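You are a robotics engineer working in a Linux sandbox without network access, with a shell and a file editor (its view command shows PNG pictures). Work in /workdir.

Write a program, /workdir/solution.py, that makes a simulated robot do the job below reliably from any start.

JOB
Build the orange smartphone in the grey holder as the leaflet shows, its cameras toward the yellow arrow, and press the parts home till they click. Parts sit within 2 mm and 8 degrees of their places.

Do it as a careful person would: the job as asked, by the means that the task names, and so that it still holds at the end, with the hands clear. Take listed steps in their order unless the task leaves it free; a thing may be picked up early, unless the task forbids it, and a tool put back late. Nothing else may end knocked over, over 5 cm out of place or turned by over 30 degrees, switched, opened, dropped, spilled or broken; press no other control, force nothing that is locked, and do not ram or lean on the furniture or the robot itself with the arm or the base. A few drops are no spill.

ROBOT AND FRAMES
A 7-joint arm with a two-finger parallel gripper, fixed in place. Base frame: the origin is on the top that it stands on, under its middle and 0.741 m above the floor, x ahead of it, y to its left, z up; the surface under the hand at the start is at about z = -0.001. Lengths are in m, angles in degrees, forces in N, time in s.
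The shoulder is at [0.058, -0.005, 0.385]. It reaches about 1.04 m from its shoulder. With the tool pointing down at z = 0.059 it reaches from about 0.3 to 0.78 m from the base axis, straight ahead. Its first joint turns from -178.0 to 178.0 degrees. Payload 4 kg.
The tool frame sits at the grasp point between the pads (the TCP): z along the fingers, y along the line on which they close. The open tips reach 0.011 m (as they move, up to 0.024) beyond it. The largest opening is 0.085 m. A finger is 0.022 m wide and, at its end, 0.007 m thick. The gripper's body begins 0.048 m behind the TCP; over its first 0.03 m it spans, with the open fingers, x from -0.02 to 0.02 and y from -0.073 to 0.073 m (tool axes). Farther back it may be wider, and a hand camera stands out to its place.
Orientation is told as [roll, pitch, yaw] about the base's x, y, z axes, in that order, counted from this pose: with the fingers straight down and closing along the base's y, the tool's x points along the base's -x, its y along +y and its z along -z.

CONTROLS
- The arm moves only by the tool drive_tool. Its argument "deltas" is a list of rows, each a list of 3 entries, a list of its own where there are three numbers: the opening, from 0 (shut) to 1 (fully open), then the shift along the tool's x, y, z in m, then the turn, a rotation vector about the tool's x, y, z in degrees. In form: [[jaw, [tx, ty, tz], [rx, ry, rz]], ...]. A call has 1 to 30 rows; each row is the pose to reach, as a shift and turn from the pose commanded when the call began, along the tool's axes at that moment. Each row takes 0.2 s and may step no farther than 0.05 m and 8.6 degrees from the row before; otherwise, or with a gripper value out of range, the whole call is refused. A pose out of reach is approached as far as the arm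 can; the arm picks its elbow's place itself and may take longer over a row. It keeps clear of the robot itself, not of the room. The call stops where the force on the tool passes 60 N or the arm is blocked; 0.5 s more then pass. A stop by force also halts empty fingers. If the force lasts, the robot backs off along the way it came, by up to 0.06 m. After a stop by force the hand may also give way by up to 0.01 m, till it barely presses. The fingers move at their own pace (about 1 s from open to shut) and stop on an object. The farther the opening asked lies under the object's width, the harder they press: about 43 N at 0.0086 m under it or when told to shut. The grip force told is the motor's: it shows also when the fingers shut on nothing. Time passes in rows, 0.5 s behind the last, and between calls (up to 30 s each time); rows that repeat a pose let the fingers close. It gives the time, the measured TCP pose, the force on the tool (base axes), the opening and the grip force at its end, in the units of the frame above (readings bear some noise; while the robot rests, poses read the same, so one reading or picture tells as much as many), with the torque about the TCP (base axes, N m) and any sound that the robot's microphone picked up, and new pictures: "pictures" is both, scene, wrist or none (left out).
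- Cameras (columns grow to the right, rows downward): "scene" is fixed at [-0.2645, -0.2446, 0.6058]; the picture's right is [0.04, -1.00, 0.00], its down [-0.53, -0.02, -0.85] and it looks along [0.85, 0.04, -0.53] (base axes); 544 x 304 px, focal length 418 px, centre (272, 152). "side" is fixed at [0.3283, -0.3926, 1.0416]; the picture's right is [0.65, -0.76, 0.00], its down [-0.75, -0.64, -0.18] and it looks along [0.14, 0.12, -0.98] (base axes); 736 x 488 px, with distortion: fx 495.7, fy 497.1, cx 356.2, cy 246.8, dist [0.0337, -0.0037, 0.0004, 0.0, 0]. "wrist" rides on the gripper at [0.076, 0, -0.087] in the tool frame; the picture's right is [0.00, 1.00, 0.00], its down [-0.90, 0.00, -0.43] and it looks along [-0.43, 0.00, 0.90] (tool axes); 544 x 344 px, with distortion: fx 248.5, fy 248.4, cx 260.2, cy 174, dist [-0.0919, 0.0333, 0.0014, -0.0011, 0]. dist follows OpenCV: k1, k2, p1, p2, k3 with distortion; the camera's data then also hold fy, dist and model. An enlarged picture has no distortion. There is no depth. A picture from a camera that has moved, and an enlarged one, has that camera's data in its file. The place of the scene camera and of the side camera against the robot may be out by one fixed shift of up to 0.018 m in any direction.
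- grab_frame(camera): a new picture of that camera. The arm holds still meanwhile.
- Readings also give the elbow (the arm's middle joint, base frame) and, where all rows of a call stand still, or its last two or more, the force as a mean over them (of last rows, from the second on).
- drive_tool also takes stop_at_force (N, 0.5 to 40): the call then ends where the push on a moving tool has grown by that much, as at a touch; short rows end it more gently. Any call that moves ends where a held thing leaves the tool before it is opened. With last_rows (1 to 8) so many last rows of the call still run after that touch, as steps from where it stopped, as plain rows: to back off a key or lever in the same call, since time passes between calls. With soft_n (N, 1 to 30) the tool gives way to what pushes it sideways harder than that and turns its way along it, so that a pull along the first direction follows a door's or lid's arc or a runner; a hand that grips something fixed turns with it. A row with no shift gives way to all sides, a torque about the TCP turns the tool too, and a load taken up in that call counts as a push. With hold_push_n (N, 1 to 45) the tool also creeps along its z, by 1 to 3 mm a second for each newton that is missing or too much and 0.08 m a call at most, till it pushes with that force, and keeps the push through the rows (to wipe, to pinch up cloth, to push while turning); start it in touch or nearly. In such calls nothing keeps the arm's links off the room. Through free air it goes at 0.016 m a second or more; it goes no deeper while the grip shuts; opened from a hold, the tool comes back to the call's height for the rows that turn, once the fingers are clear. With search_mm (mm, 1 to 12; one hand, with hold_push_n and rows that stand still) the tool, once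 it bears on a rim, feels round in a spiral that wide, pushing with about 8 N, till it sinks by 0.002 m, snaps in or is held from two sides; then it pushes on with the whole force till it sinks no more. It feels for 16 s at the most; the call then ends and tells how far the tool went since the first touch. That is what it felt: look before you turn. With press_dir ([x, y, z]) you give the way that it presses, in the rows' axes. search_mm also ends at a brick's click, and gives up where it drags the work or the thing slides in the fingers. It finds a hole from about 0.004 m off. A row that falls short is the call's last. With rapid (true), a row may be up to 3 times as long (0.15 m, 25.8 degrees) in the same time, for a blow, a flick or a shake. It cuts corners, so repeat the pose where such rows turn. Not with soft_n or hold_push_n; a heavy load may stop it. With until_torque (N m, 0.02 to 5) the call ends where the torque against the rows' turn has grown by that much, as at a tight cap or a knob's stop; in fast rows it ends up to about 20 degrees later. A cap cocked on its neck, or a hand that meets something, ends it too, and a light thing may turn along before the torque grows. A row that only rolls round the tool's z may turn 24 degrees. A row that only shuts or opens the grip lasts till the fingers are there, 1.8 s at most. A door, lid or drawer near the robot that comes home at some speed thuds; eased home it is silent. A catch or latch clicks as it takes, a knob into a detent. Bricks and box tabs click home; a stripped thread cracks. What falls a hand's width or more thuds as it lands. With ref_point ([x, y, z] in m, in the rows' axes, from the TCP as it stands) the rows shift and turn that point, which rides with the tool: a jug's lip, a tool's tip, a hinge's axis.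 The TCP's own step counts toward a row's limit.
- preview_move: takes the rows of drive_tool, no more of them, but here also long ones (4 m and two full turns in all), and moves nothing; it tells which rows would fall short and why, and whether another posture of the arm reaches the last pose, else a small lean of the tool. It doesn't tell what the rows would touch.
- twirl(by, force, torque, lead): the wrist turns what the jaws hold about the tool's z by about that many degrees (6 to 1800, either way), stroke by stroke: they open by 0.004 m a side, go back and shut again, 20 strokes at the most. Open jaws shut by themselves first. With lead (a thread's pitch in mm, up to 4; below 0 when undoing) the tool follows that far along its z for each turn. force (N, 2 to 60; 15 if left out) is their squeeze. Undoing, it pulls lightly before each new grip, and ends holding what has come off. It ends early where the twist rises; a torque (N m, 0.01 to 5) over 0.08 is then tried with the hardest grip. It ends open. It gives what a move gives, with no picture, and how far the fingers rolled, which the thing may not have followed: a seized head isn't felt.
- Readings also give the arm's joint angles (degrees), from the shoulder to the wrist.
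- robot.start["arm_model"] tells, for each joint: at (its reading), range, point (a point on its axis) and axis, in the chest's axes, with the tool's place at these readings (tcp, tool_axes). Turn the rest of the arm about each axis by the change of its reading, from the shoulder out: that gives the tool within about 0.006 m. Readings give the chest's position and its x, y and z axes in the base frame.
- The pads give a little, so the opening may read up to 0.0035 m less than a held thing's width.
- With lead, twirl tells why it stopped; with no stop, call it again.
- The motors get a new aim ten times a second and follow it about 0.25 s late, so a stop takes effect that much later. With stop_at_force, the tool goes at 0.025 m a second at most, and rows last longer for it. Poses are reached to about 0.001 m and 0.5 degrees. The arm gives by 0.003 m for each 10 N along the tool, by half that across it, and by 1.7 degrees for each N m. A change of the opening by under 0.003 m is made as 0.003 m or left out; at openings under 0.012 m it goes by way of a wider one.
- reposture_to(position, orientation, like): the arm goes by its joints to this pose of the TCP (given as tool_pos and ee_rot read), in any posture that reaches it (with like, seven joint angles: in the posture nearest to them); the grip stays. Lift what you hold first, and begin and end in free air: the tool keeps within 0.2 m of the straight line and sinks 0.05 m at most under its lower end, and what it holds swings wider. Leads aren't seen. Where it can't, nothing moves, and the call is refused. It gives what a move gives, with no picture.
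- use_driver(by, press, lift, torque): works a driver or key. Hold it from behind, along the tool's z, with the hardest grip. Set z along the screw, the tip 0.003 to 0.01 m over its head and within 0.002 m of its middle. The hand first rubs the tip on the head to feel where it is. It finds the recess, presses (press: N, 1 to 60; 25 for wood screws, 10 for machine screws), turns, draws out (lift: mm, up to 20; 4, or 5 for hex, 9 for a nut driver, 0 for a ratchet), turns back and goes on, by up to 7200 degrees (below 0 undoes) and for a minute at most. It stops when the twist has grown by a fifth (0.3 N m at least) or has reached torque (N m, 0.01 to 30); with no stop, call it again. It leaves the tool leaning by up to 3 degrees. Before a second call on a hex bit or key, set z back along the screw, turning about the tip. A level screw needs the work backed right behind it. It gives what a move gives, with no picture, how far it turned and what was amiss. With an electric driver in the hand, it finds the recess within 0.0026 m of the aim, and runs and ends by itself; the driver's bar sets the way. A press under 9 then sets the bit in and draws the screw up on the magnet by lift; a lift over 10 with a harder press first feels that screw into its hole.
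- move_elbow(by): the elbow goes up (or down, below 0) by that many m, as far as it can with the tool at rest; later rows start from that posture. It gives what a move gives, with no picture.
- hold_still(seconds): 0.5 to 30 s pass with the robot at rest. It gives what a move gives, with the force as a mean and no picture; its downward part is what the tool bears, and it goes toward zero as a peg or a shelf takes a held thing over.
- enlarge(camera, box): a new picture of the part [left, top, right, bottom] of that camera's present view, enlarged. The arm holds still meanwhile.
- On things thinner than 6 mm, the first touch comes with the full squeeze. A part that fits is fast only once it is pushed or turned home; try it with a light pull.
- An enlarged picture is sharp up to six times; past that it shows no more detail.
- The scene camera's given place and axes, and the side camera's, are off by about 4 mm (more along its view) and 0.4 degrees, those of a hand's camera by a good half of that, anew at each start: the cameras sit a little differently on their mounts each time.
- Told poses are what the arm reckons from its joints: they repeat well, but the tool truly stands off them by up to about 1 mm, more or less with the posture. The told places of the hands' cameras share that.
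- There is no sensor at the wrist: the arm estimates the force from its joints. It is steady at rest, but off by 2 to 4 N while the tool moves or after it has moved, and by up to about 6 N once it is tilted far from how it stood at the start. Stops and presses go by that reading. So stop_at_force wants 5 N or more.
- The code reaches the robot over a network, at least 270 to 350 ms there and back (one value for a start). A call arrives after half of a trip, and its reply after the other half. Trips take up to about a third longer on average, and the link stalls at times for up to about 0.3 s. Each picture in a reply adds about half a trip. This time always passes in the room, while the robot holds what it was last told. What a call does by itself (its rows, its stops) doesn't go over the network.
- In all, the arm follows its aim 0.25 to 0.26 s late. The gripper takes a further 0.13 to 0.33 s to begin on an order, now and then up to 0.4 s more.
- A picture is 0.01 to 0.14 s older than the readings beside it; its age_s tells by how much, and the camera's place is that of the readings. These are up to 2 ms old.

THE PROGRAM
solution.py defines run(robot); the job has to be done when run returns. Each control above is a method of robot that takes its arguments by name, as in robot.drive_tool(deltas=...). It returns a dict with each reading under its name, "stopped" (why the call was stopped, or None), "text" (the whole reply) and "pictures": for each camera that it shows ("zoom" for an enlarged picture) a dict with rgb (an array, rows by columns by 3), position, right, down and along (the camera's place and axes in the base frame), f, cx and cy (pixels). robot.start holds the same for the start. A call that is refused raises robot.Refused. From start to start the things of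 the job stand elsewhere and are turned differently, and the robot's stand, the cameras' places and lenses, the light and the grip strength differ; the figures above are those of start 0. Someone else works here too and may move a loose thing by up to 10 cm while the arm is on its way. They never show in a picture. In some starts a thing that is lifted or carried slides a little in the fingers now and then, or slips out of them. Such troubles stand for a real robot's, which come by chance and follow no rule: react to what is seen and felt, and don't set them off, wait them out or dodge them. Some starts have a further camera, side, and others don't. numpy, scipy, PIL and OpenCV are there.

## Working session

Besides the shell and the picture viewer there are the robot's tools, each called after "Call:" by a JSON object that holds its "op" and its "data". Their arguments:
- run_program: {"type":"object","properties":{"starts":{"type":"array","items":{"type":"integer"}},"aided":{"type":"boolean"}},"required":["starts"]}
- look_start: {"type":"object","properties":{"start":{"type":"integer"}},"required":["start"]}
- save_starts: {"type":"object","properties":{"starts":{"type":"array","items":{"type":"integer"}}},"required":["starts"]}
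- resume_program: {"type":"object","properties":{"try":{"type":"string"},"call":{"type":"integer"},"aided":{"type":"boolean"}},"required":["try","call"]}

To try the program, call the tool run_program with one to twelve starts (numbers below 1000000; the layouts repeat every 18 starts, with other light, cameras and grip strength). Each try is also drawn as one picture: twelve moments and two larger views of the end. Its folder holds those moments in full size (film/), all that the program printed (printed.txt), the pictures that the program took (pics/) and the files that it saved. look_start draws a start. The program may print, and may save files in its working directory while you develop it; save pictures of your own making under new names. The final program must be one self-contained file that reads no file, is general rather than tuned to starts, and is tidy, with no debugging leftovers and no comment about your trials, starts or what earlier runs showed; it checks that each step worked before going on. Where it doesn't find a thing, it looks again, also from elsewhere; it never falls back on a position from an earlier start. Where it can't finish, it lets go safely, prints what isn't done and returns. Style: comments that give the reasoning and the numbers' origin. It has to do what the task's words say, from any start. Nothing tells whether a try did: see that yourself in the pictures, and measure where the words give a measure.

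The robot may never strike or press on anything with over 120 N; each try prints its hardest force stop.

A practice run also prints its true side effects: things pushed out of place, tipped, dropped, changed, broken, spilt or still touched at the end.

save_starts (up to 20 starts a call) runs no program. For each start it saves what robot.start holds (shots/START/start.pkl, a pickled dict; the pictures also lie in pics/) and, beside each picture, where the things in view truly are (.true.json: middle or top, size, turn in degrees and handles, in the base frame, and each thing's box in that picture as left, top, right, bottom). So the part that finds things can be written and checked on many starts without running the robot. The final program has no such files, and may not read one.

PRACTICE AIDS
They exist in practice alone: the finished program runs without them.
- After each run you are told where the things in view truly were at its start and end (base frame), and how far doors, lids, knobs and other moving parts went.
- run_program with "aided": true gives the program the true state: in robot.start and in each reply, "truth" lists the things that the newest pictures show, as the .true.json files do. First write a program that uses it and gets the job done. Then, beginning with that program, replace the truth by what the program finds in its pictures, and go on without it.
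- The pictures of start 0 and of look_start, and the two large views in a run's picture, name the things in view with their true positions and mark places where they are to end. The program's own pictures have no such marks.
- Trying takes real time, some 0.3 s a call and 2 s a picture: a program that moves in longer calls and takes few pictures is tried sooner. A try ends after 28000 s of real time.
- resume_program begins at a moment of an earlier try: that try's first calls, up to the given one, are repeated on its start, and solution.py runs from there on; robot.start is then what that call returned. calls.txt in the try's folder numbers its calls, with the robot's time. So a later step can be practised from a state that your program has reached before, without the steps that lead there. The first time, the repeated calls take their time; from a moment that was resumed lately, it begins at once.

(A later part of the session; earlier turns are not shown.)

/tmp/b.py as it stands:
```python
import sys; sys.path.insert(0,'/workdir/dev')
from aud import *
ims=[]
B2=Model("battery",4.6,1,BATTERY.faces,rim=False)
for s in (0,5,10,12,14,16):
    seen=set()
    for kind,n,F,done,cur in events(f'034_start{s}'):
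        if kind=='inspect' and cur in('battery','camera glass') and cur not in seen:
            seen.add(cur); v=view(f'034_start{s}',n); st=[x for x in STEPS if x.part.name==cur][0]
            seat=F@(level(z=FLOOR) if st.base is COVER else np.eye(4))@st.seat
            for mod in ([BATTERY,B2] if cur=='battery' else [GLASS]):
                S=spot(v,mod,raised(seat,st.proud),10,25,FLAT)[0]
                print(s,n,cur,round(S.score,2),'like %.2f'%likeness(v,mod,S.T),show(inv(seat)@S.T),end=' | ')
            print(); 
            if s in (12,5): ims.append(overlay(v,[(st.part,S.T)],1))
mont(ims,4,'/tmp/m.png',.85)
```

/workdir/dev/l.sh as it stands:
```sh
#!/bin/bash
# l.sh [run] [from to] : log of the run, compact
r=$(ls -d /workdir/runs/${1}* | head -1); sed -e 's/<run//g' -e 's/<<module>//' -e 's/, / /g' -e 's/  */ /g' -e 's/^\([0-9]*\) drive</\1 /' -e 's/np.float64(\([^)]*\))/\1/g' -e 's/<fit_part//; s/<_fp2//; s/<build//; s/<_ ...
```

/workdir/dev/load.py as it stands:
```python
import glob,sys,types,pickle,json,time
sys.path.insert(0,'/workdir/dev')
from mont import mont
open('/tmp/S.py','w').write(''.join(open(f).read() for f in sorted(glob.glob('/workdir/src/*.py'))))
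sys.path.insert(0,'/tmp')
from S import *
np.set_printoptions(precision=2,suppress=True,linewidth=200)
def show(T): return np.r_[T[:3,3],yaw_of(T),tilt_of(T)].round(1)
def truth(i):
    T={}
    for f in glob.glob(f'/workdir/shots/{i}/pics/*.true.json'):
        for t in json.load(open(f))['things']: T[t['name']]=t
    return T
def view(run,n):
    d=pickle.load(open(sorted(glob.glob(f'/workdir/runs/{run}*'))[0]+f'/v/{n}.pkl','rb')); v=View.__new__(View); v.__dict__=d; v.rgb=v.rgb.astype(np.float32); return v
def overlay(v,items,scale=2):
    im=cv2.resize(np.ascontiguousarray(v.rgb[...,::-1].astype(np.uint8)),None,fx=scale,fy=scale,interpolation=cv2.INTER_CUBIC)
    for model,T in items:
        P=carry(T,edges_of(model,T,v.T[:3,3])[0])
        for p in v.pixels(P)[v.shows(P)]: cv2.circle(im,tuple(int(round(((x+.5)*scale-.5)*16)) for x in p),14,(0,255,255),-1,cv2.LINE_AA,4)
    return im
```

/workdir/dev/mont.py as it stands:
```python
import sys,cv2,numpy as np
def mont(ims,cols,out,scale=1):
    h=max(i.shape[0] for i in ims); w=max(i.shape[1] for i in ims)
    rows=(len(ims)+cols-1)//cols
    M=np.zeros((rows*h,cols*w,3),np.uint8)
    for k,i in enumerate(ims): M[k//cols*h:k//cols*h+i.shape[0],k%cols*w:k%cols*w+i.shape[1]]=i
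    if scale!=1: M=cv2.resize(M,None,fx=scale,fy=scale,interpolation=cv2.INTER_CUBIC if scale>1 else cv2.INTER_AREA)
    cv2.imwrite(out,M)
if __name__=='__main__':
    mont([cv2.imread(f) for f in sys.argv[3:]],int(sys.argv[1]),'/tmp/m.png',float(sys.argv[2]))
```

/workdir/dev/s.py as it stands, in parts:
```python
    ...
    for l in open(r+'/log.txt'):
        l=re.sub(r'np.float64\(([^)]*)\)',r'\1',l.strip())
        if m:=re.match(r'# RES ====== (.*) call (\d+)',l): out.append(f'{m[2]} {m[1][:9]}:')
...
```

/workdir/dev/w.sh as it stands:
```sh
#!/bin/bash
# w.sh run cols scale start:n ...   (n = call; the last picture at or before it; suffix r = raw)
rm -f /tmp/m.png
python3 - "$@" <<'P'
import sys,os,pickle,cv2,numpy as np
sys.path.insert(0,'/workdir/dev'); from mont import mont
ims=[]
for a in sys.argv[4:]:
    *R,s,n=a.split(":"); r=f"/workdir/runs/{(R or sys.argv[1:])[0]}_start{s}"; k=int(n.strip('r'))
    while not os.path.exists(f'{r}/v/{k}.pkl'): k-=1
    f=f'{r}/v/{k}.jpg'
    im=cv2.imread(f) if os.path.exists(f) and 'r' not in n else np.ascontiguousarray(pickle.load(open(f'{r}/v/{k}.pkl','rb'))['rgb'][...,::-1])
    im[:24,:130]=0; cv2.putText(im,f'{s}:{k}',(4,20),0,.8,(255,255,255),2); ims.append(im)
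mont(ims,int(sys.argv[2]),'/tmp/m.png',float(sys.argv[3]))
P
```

```bash
cd /workdir && sed -i 's/| cut -c1-190/| grep -v "genexpr\\|shows_face\\|look<search\\|look<tiles\\|readings [0-9]* \\[\\]" | cut -c1-170/' dev/l.sh && cat dev/l.sh | tail -1 | cut -c380-; dev/w.sh 061 4 .85 50:688 50:706r 50:710r 50:735r 50:743r 50:747r 50:777r 50:785r;  dev/l.sh 061_start50 732 783 | grep -v 'jog<settle<pick\|look<\|RES plan\|fit ' | cut -c1-150
```

```text
 -v "genexpr\|shows_face\|look<search\|look<tiles\|readings [0-9]* \[\]" | cut -c1-170
 # readings 732 [(0.8 1 [353.1 -170.8 -1.91 -107.51 2.19]) (0.8 1 [354.15 -169.81 1.24 -107.49 1.54])]
 # RES search 732 [353.18 -170.73 -1.84 -136.1 0.0] cpu 125
733 follow<travel<travel<approach 18 t 1477.1 [352.4 -170.4 70.9] [0.1 0.0 149.7] F [-0.8 0.5 -1.1] o 85.2 0.0 [-29 43 2 128 -6 9 6] 
 # readings 734 [(1.0 0 [353.03 -170.46 -2.11 -136.1 0.47]) (1.0 0 [352.93 -170.4 -2.32 -136.1 0.61])]
 # RES examine 734 0 [353.35 -170.64 -1.34 -136.1 0.0]
735 follow<travel<travel<approach 16 t 1484.0 [356.0 -168.3 70.7] [0.1 12.1 -136.1] F [1.0 1.8 0.1] o 41.7 0.1 [-56 47 -21 129 35 6 51] 
 # readings 736 [(1.0 0 [353.09 -170.23 -2.68 -136.11 1.93]) (1.0 0 [353.08 -170.24 -2.72 -136.11 2.02])]
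 # RES examine 736 0 [353.51 -169.93 -1.34 -136.1 0.0]
737 follow<pick 7 t 1488.5 [355.6 -167.6 28.4] [-0.2 8.3 -136.2] F [1.2 1.1 3.2] o 16.5 0.1 
738 touch<pick 22 {stop_at_force: 6.0} t 1491.0 [355.4 -168.2 24.0] [-0.2 8.3 -136.2] F [1.9 0.3 3.2] o 16.5 0.2 row 8y 
742 grip<pick 1 t 1499.7 [355.9 -167.5 24.6] [-0.4 7.8 -136.2] F [0.5 0.6 -0.2] o 13.5 0.1 
743 grip<pick 1 t 1501.9 [356.3 -167.7 25.9] [-0.3 7.9 -136.2] F [0.1 -0.3 0.0] o 3.3 0.1 row 1: the held thing left the tool; th 
>>> the arm stopped in row 1: the held thing left the tool; the commanded pose is now the measured one
744 grip<recover<attempt 1 t 1503.4 [356.5 -167.8 25.8] [-0.4 7.8 -136.2] F [0.9 -0.1 -0.6] o 17.1 0.2 
745 follow<move<recover<attempt 5 t 1505.2 [356.1 -168.0 70.6] [-0.3 7.8 -136.2] F [2.8 1.1 0.9] o 17.1 0.2 
 # RES ====== fingerprint sensor call 745 real 1454
746 follow<travel<travel<approach 6 t 1509.3 [356.4 -167.6 70.3] [0.1 8.0 -136.2] F [1.6 -0.4 0.9] o 42.0 0.1 [-49 46 -17 129 34 7 48] 
 # readings 747 [(1.0 0 [354.6 -172.58 -2.84 -136.11 1.64]) (1.0 0 [354.62 -172.56 -2.8 -136.1 1.54])]
 # RES examine 747 0 [355.09 -172.16 -1.34 -136.1 0.0]
748 follow<pick 7 t 1513.8 [357.1 -170.0 29.4] [0.0 11.7 -136.2] F [-0.1 0.7 2.9] o 17.1 0.1 
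749 touch<pick 22 {stop_at_force: 6.0} t 1516.4 [357.2 -170.0 24.3] [0.0 11.7 -136.2] F [-0.8 -0.1 3.9] o 17.1 0.0 row 9y 
751 grip<pick 1 t 1520.1 [357.1 -170.1 25.0] [0.1 12.2 -136.2] F [0.2 2.2 2.2] o 13.2 0.1 
752 grip<pick 1 t 1521.8 [357.5 -170.2 26.2] [-0.1 12.2 -136.2] F [1.7 2.1 5.8] o 0.0 4.7 
>>> the fingers missed the fingerprint sensor
753 grip<recover<attempt 1 t 1523.7 [357.1 -170.0 26.6] [-0.3 12.2 -136.2] F [0.5 2.1 1.5] o 16.8 0.2 
754 follow<move<recover<attempt 5 t 1525.6 [356.9 -169.5 68.6] [-0.3 12.2 -136.2] F [2.2 -1.7 -0.7] o 16.8 0.1 
 # RES ====== fingerprint sensor call 754 real 1468
755 follow<travel<travel<approach 6 t 1529.1 [357.2 -170.2 70.8] [0.2 12.0 -136.1] F [2.4 -2.7 -0.9] o 42.0 0.1 [-56 47 -22 129 36 6 50] 
 # readings 756 [(1.0 0 [359.39 -176.32 -2.38 -136.13 2.7]) (1.0 0 [359.38 -176.33 -2.41 -136.13 2.7])]
 # RES examine 756 0 [359.73 -176.07 -1.34 -136.1 0.0]
757 follow<travel<travel<approach 7 t 1533.5 [365.0 -171.9 70.8] [0.1 -0.2 -136.0] F [-0.1 -0.3 1.0] o 42.0 0.1 [-36 44 -10 125 33 13 41] 
 # readings 758 [(1.0 0 [359.12 -176.78 -2.84 -136.1 0.88]) (1.0 0 [359.14 -176.76 -2.81 -136.1 0.9])]
 # RES examine 758 0 [359.74 -176.24 -1.34 -136.1 0.0]
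759 follow<pick 7 t 1537.7 [364.4 -171.4 26.3] [0.1 -0.2 -136.0] F [-0.4 -0.2 2.1] o 16.8 0.0 
760 touch<pick 22 {stop_at_force: 6.0} t 1540.2 [364.4 -171.5 22.5] [0.1 -0.2 -136.0] F [-0.7 -1.3 3.1] o 16.8 0.0 row 8y 
761 grip<pick 1 t 1541.8 [364.4 -171.5 22.6] [0.1 -0.2 -136.0] F [-0.8 -1.4 2.2] o 12.9 0.3 
762 grip<pick 1 t 1544.0 [364.5 -171.3 24.4] [0.2 0.1 -135.9] F [-1.2 0.2 5.6] o 0.0 29.8 
>>> the fingers missed the fingerprint sensor
763 grip<recover<attempt 1 t 1545.7 [364.3 -171.1 24.5] [0.0 0.0 -135.9] F [-1.3 -0.7 0.9] o 16.8 0.0 
764 follow<move<recover<attempt 5 t 1547.6 [363.8 -171.2 69.0] [0.1 0.0 -135.9] F [-0.4 0.8 -1.9] o 16.8 0.1 
 # RES ====== fingerprint sensor call 764 real 1484
765 follow<travel<travel<approach 6 t 1551.2 [364.2 -172.2 70.0] [0.0 0.0 -135.9] F [-0.7 1.9 -1.7] o 42.0 0.0 [-37 44 -10 125 34 13 41] 
 # readings 766 [(1.0 0 [357.56 -175.41 -3.06 -136.1 0.74]) (0.65 0 [359.74 -173.47 2.02 -136.17 8.58])]
 # RES examine 766 0 [358.27 -174.81 -1.34 -136.1 0.0]
767 follow<travel<travel<feel 6 t 1556.2 [363.3 -169.7 71.4] [-0.2 0.1 -135.4] F [0.3 0.2 0.4] o 0.0 28.9 [-37 44 -10 125 34 13 41] 
768 follow<move<travel<travel 5 t 1558.1 [363.4 -169.8 29.8] [0.1 -0.1 -135.0] F [-0.1 0.2 1.4] o 0.0 28.9 [-32 51 -4 125 36 5 39] 
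769 touch<feel<g<put_finger_on 15 {stop_at_force: 6.0} t 1560.8 [363.4 -170.2 24.4] [0.1 -0.1 -135.0] F [0.1 0.2 3.7] o 0.0 30.0 row 9y 
 # RES feel 769 z 0.86 off -0.60
770 drag_out<g<approach<pick 7 {stop_at_force: 12} t 1563.3 [373.1 -153.0 24.1] [0.2 -0.3 -135.1] F [-0.1 -2.6 7.7] o 0.0 30.5 
771 rise<drag_out<g<approach 6 t 1565.4 [372.6 -152.3 42.6] [0.1 -0.1 -135.0] F [1.9 -0.7 -1.1] o 0.0 29.0 
 # RES drag
772 follow<travel<oversee<tiles 14 t 1569.1 [369.7 -158.4 310.5] [0.0 0.1 -117.3] F [1.6 0.1 0.3] o 0.0 28.5 [-57 16 -37 111 11 57 78] 
 # readings 775 [(0.8 1 [366.16 -160.77 -1.39 -136.09 2.21]) (0.8 1 [366.23 -160.64 -0.77 -136.08 2.57])]
 # RES search 775 [366.15 -160.76 -1.84 -136.1 0.0] cpu 144
776 follow<travel<travel<approach 11 t 1577.6 [365.2 -161.0 70.3] [0.0 -0.2 -135.5] F [1.0 -1.0 1.0] o 42.0 0.2 [-34 44 -8 126 30 12 43] 
 # readings 777 [(0.8 1 [366.07 -160.79 -2.84 -136.1 0.77]) (0.8 1 [366.11 -160.75 -2.72 -136.09 0.8])]
 # RES examine 777 1 [366.44 -160.49 -1.84 -136.09 0.0]
778 follow<pick 7 t 1582.5 [366.1 -160.0 27.0] [0.1 -0.2 -136.4] F [-0.9 0.4 -1.3] o 16.8 0.1 
779 touch<pick 22 {stop_at_force: 6.0} t 1584.9 [366.8 -159.9 22.5] [0.0 -0.2 -136.4] F [-0.9 -0.5 -0.8] o 16.8 0.0 row 8y 
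780 grip<pick 1 t 1586.5 [366.8 -159.9 22.6] [0.0 -0.2 -136.4] F [-0.5 -0.8 -1.1] o 12.9 0.5 
781 grip<pick 1 t 1587.9 [367.6 -160.3 24.6] [0.1 -0.1 -136.4] F [-1.1 -1.6 4.6] o 1.2 0.0 row 1: the force on the tool passed its {stops so far: 1 th
>>> the arm stopped in row 1: the force on the tool passed its limit at 82 N (the readings are from after the stop); the commanded pose is now the mea
782 grip<recover<attempt 1 t 1589.3 [366.8 -160.1 22.9] [0.1 -0.1 -136.5] F [-1.6 -0.6 1.1] o 16.8 0.1 {stops so far: 1 the hardest at 82 N}
783 follow<move<recover<attempt 5 t 1591.2 [366.9 -159.9 71.0] [0.1 -0.1 -136.5] F [0.9 -0.7 -2.5] o 16.8 0.1 {stops so far: 1 the hardest at 82 N}
 # RES ====== fingerprint sensor call 783 real 1520
```

View /tmp/m.png

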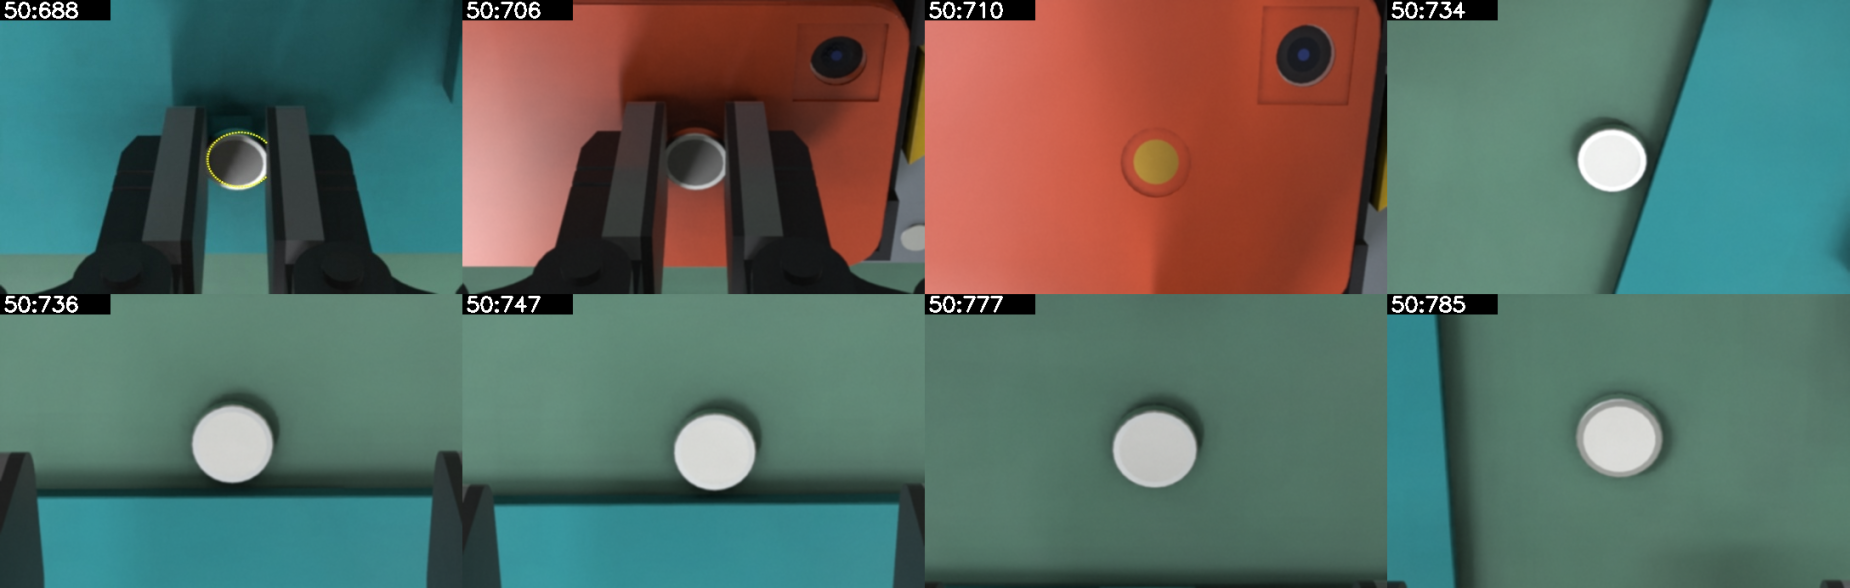

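```bash
cd /workdir && python3 dev/s.py 061_start52 | cut -c1-250 | tail -n 9; grep -E 'RES (examine|plan orange|swing|search)' runs/061_start52/log.txt | sed 's/np.float64//g' | awk '/plan orange/{f=1} f' | grep -v 'RES search\|RES plan.*None' | cut -c1-150 | head -40; for r in runs/0{45,60,61}_*; do python3 dev/s.py $(basename $r) | grep -o 'SWING' | wc -l | xargs echo -n " $(basename $r)"; done
```

```text
632 wide brac: (y-90) [-.0 .0 -0] z-0.4 snap@21
691 narrow br: (y-90 s-3 L12) ~0.9 [-.2 .6 0] z-0.5 snap@26
726 orange co: SWING S@738 SWING S@749 SWING S@761 SWING S@771 SWING S@781 SWING S@791 SWING S@801 SWING S@811 SWING S@821 SWING !there is no way to take orange cover
828 orange co: S@832 SWING S@842 (y-90 s44 L4 d1)
857 orange co: (y-90) [.2 .0 -1] z-0.2 snap@14
892 fingerpri: (y180 s6) !fingerprint sensor is not where it was
895 fingerpri: S@900 (y90) [-.2 .1 -0] z-0.1 snap@14
925 camera gl: (y90) !camera glass is not where it was
928 camera gl: S@933 (y90) [.0 .2 0] z0.2 snap@9 !The phone is built. !calls 964 real 1914 cpu 187
   # RES swing
   # RES swing
   # RES swing
   # RES swing
   # RES swing
   # RES swing
   # RES swing
   # RES swing
   # RES swing
   # RES swing
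   # RES swing
   # RES plan orange cover 0 [776.48, 159.28, -4.34, -4.53, 0.0] ('w', 59, 'yaw', -90, 'shift', 44.0, 'lean', 4, 'foot 0', 'turn', 0, 'doubts', 1)
   # RES examine 844 0 [777.03, 159.53, -3.84, -4.25, 0.0]
   # RES plan orange cover 0 [777.03, 159.53, -3.84, -4.25, 0.0] ('w', 59, 'yaw', -90, 'shift', 44.0, 'lean', 4, 'foot 0', 'turn', 0, 'doubts', 1)
   # RES plan orange cover 0 [552.57, 85.3, -2.84, -4.83, 0.3] ('w', 59, 'yaw', -90, 'shift', 0.0, 'lean', 0, 'foot 0', 'turn', 0, 'doubts', 0)
   # RES examine 859 0 [552.92, 85.26, -3.84, -5.11, 0.0]
   # RES plan orange cover 0 [552.92, 85.26, -3.84, -5.11, 0.0] ('w', 59, 'yaw', -90, 'shift', 0.0, 'lean', 0, 'foot 0', 'turn', 0, 'doubts', 0)
   # RES examine 902 0 [721.66, 231.61, 7.99, -1.01, 0.0]
   # RES examine 935 0 [673.56, 236.36, 6.3, -4.4, 0.0]
 045_start21 0 045_start23 0 045_start25 0 045_start27 0 045_start28 0 045_start29 0 045_start30 0 045_start31 0 045_start32 0 045_start34 0 045_start35 1 045_start37 0 060_start13 0 060_start34 3 060_start36 0 060_start37 1 060_start38 0 060_start39 0 060_start40 1 060_start41 0 060_start42 2 060_start43 0 060_start44 0 060_start8 0 061_start34 2 061_start38 0 061_start45 0 061_start47 0 061_start48 0 061_start49 0 061_start50 0 061_start51 0 061_start52 11 061_start53 1 061_start54 0 061_start55 1
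```

View /workdir/runs/061_start52/film.png

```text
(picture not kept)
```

```bash
cd /workdir && dev/l.sh 061_start52 726 843 | grep -E 'RES plan|^[0-9]+ (touch<swing|swing)' | cut -c1-140; cat dev/b.py
```

```text
 # RES plan orange cover 0 [876.33 238.56 -3.84 22.69 0.0] None
729 touch<swing<g<approach 27 {stop_at_force: 6.0} t 1458.7 [898.8 299.4 21.3] [0.0 35.6 -160.1] F [-0.7 1.7 2.6] o 0.0 28.9 row 24 
731 swing<g<approach<pick 17 {stop_at_force: 12} t 1464.6 [848.9 279.0 29.1] [0.0 35.8 -160.1] F [1.9 1.4 5.8] o 0.0 29.0 
 # RES plan orange cover 0 [852.29 227.65 -4.34 26.12 0.0] None
741 touch<swing<g<approach 27 {stop_at_force: 6.0} t 1492.2 [872.2 290.6 21.9] [-0.3 30.2 -160.0] F [-1.0 0.8 2.7] o 0.0 28.8 row 22 
743 swing<g<approach<pick 17 {stop_at_force: 12} t 1498.0 [823.8 266.6 26.7] [-0.2 30.3 -160.0] F [0.3 1.3 3.1] o 0.0 29.1 
 # RES plan orange cover 0 [831.61 208.21 -4.34 38.94 0.0] None
752 touch<swing<g<approach 27 {stop_at_force: 6.0} t 1523.5 [838.6 275.7 21.9] [0.1 24.9 -160.5] F [-1.0 0.6 2.6] o 0.0 29.4 row 22 
754 swing<g<approach<pick 17 {stop_at_force: 12} t 1529.4 [803.6 244.3 31.8] [0.1 26.2 -160.4] F [7.5 4.7 2.8] o 0.0 29.5 
 # RES plan orange cover 0 [805.51 184.34 -4.34 33.01 0.0] None
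764 touch<swing<g<approach 27 {stop_at_force: 6.0} t 1557.0 [823.7 251.6 21.5] [0.1 15.9 -161.7] F [-0.7 0.1 1.7] o 0.0 28.9 row 22 
766 swing<g<approach<pick 17 {stop_at_force: 12} t 1561.2 [809.4 239.1 32.6] [0.3 17.5 -161.6] F [0.0 0.7 -0.1] o 0.0 28.9 row 8y 
 # RES plan orange cover 0 [803.59 180.41 -4.34 29.24 0.0] None
774 touch<swing<g<approach 27 {stop_at_force: 6.0} t 1584.2 [825.7 246.5 21.5] [0.1 16.0 -162.0] F [-1.0 0.9 1.3] o 0.0 28.8 row 23 
776 swing<g<approach<pick 17 {stop_at_force: 12} t 1588.5 [809.6 233.3 35.2] [0.3 17.9 -161.9] F [-0.6 0.7 0.5] o 0.0 28.8 row 9y 
 # RES plan orange cover 0 [799.42 175.42 -4.34 24.1 0.0] None
784 touch<swing<g<approach 27 {stop_at_force: 6.0} t 1610.9 [827.4 239.8 21.6] [0.0 16.1 -162.6] F [-0.3 1.1 1.8] o 0.0 29.5 row 22 
786 swing<g<approach<pick 17 {stop_at_force: 12} t 1615.1 [810.1 229.8 33.3] [0.2 17.6 -162.6] F [0.0 0.4 1.0] o 0.0 28.7 row 9y 
 # RES plan orange cover 0 [796.83 172.22 -4.34 20.39 0.0] None
794 touch<swing<g<approach 27 {stop_at_force: 6.0} t 1638.1 [829.1 235.3 21.6] [-0.2 15.9 -162.9] F [-0.2 0.9 2.5] o 0.0 28.9 row 23 
796 swing<g<approach<pick 17 {stop_at_force: 12} t 1642.4 [810.1 226.8 33.6] [-0.1 17.4 -162.9] F [-0.1 -0.3 0.6] o 0.0 29.1 row 9y 
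 # RES plan orange cover 0 [794.8 170.14 -4.34 18.41 0.0] None
804 touch<swing<g<approach 27 {stop_at_force: 6.0} t 1664.8 [829.3 232.3 21.7] [0.0 15.9 -163.2] F [0.3 0.5 2.3] o 0.0 28.8 row 22 
806 swing<g<approach<pick 17 {stop_at_force: 12} t 1669.1 [811.3 224.6 34.9] [0.1 17.4 -163.2] F [0.4 0.9 0.9] o 0.0 29.1 row 9y 
 # RES plan orange cover 0 [793.56 168.62 -4.34 16.31 0.0] None
814 touch<swing<g<approach 27 {stop_at_force: 6.0} t 1692.3 [830.1 229.0 21.7] [-0.1 16.0 -163.3] F [-0.5 0.9 1.6] o 0.0 29.3 row 23 
816 swing<g<approach<pick 17 {stop_at_force: 12} t 1696.7 [811.7 222.3 36.0] [0.0 17.8 -163.4] F [-0.2 0.9 1.2] o 0.0 29.5 row 9y 
 # RES plan orange cover 0 [792.58 167.05 -4.34 14.72 0.0] None
824 touch<swing<g<approach 27 {stop_at_force: 6.0} t 1720.0 [830.9 226.9 21.5] [-0.2 16.2 -163.7] F [-0.1 1.0 1.8] o 0.0 29.3 row 23 
826 swing<g<approach<pick 17 {stop_at_force: 12} t 1724.4 [811.3 220.5 33.9] [-0.2 17.8 -163.8] F [0.9 0.3 0.4] o 0.0 29.0 row 9y 
 # RES plan orange cover 0 [790.69 164.77 -4.34 12.44 0.0] None
835 touch<swing<g<approach 27 {stop_at_force: 6.0} t 1749.2 [852.5 128.8 21.6] [0.0 16.1 -171.0] F [-0.6 0.7 1.5] o 0.0 29.0 row 22 
837 swing<g<approach<pick 17 {stop_at_force: 12} t 1754.8 [807.7 114.6 32.6] [0.3 17.4 -171.1] F [1.9 0.2 0.5] o 0.0 29.0 row 16 
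 # RES plan orange cover 0 [776.48 159.28 -4.34 -4.53 0.0] (w 59 yaw -90 shift 44.0 lean 4 foot 0 turn 0 doubts 1)
from load import *
import re
def state(run,n=None):
    fs=sorted(glob.glob(f'/workdir/runs/{run}/state/*.pkl'),key=lambda f:int(f.split('/')[-1][:-4]))
    d=pickle.load(open(f'/workdir/runs/{run}/state/{n}.pkl' if n else fs[0],'rb'))
    M={m.name:m for m in [HOLDER]+[x.part for x in STEPS]}
    s=Job(types.SimpleNamespace(start=d['start'])); s.arm.mount,s.bench.table=d['mount'],d['table']
    s.bench.stands,s.bench.last=({M[k]:b for k,b in d[f].items()} for f in('stands','last'))
    s.at.update({M[k]:T for k,T in d['at'].items()}); s.bench.mats=np.unpackbits(d['mats'])[:s.bench.mats.size].reshape(s.bench.mats.shape)-.5
    for vd,a in d['over']:
        v=View.__new__(View); v.__dict__=vd; s.bench.overviews.append((v,a))
    return s
if __name__=='__main__':
  for r in sys.argv[1:]:
    job=state(r); b=job.bench; print(r,end=' ')
    for st in STEPS[:14]:
      if st.part in job.at:
        job.at[st.part][2,3]=b.table+MAT+STAND; h=job.plan(st); print(h and f'{round(yaw_of(h.grip.T))}{"s%.0f"%h.grip.shift if h.grip.shift else ""}{"L%d"%h.grip.lean if h.grip.lean else ""}{"" if h.direct else "a"}',end=' '); b.note(st.part,st.part,job.seat(st))
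    print()
```

```bash
cd /workdir && cat dev/load.py | head -30; python3 - <<'E'
import re,pickle,cv2,numpy as np,glob
ims=[]
for r in ['061_start50','061_start47','061_start49','061_start51','061_start53','061_start55']:
    ns=[int(m[1]) for l in open(f'runs/{r}/log.txt') if (m:=re.match(r'\s*# spot fingerprint sensor (\d+)',l))]
    for n in ([688,692,706,ns[-2]] if '50' in r else [ns[-2]]):
        im=pickle.load(open(f'runs/{r}/v/{n}.pkl','rb'))['rgb'][130:250,210:340,::-1]
        im=cv2.resize(im,None,fx=2.6,fy=2.6,interpolation=cv2.INTER_CUBIC); cv2.putText(im,f'{r[-2:]}:{n}',(4,20),0,.7,(255,255,255),2); ims.append(im)
ims.append(ims[0]*0)
cv2.imwrite('/tmp/m.png',np.vstack([np.hstack(ims[:5]),np.hstack(ims[5:10])]))
E
```

```text
import glob,sys,types,pickle,json,time
sys.path.insert(0,'/workdir/dev')
from mont import mont
open('/tmp/S.py','w').write(''.join(open(f).read() for f in sorted(glob.glob('/workdir/src/*.py'))))
sys.path.insert(0,'/tmp')
from S import *
np.set_printoptions(precision=2,suppress=True,linewidth=200)
def show(T): return np.r_[T[:3,3],yaw_of(T),tilt_of(T)].round(1)
def truth(i):
    T={}
    for f in glob.glob(f'/workdir/shots/{i}/pics/*.true.json'):
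        for t in json.load(open(f))['things']: T[t['name']]=t
    return T
def view(run,n):
    d=pickle.load(open(sorted(glob.glob(f'/workdir/runs/{run}*'))[0]+f'/v/{n}.pkl','rb')); v=View.__new__(View); v.__dict__=d; v.rgb=v.rgb.astype(np.float32); return v
def overlay(v,items,scale=2):
    im=cv2.resize(np.ascontiguousarray(v.rgb[...,::-1].astype(np.uint8)),None,fx=scale,fy=scale,interpolation=cv2.INTER_CUBIC)
    for model,T in items:
        P=carry(T,edges_of(model,T,v.T[:3,3])[0])
        for p in v.pixels(P)[v.shows(P)]: cv2.circle(im,tuple(int(round(((x+.5)*scale-.5)*16)) for x in p),14,(0,255,255),-1,cv2.LINE_AA,4)
    return im
```

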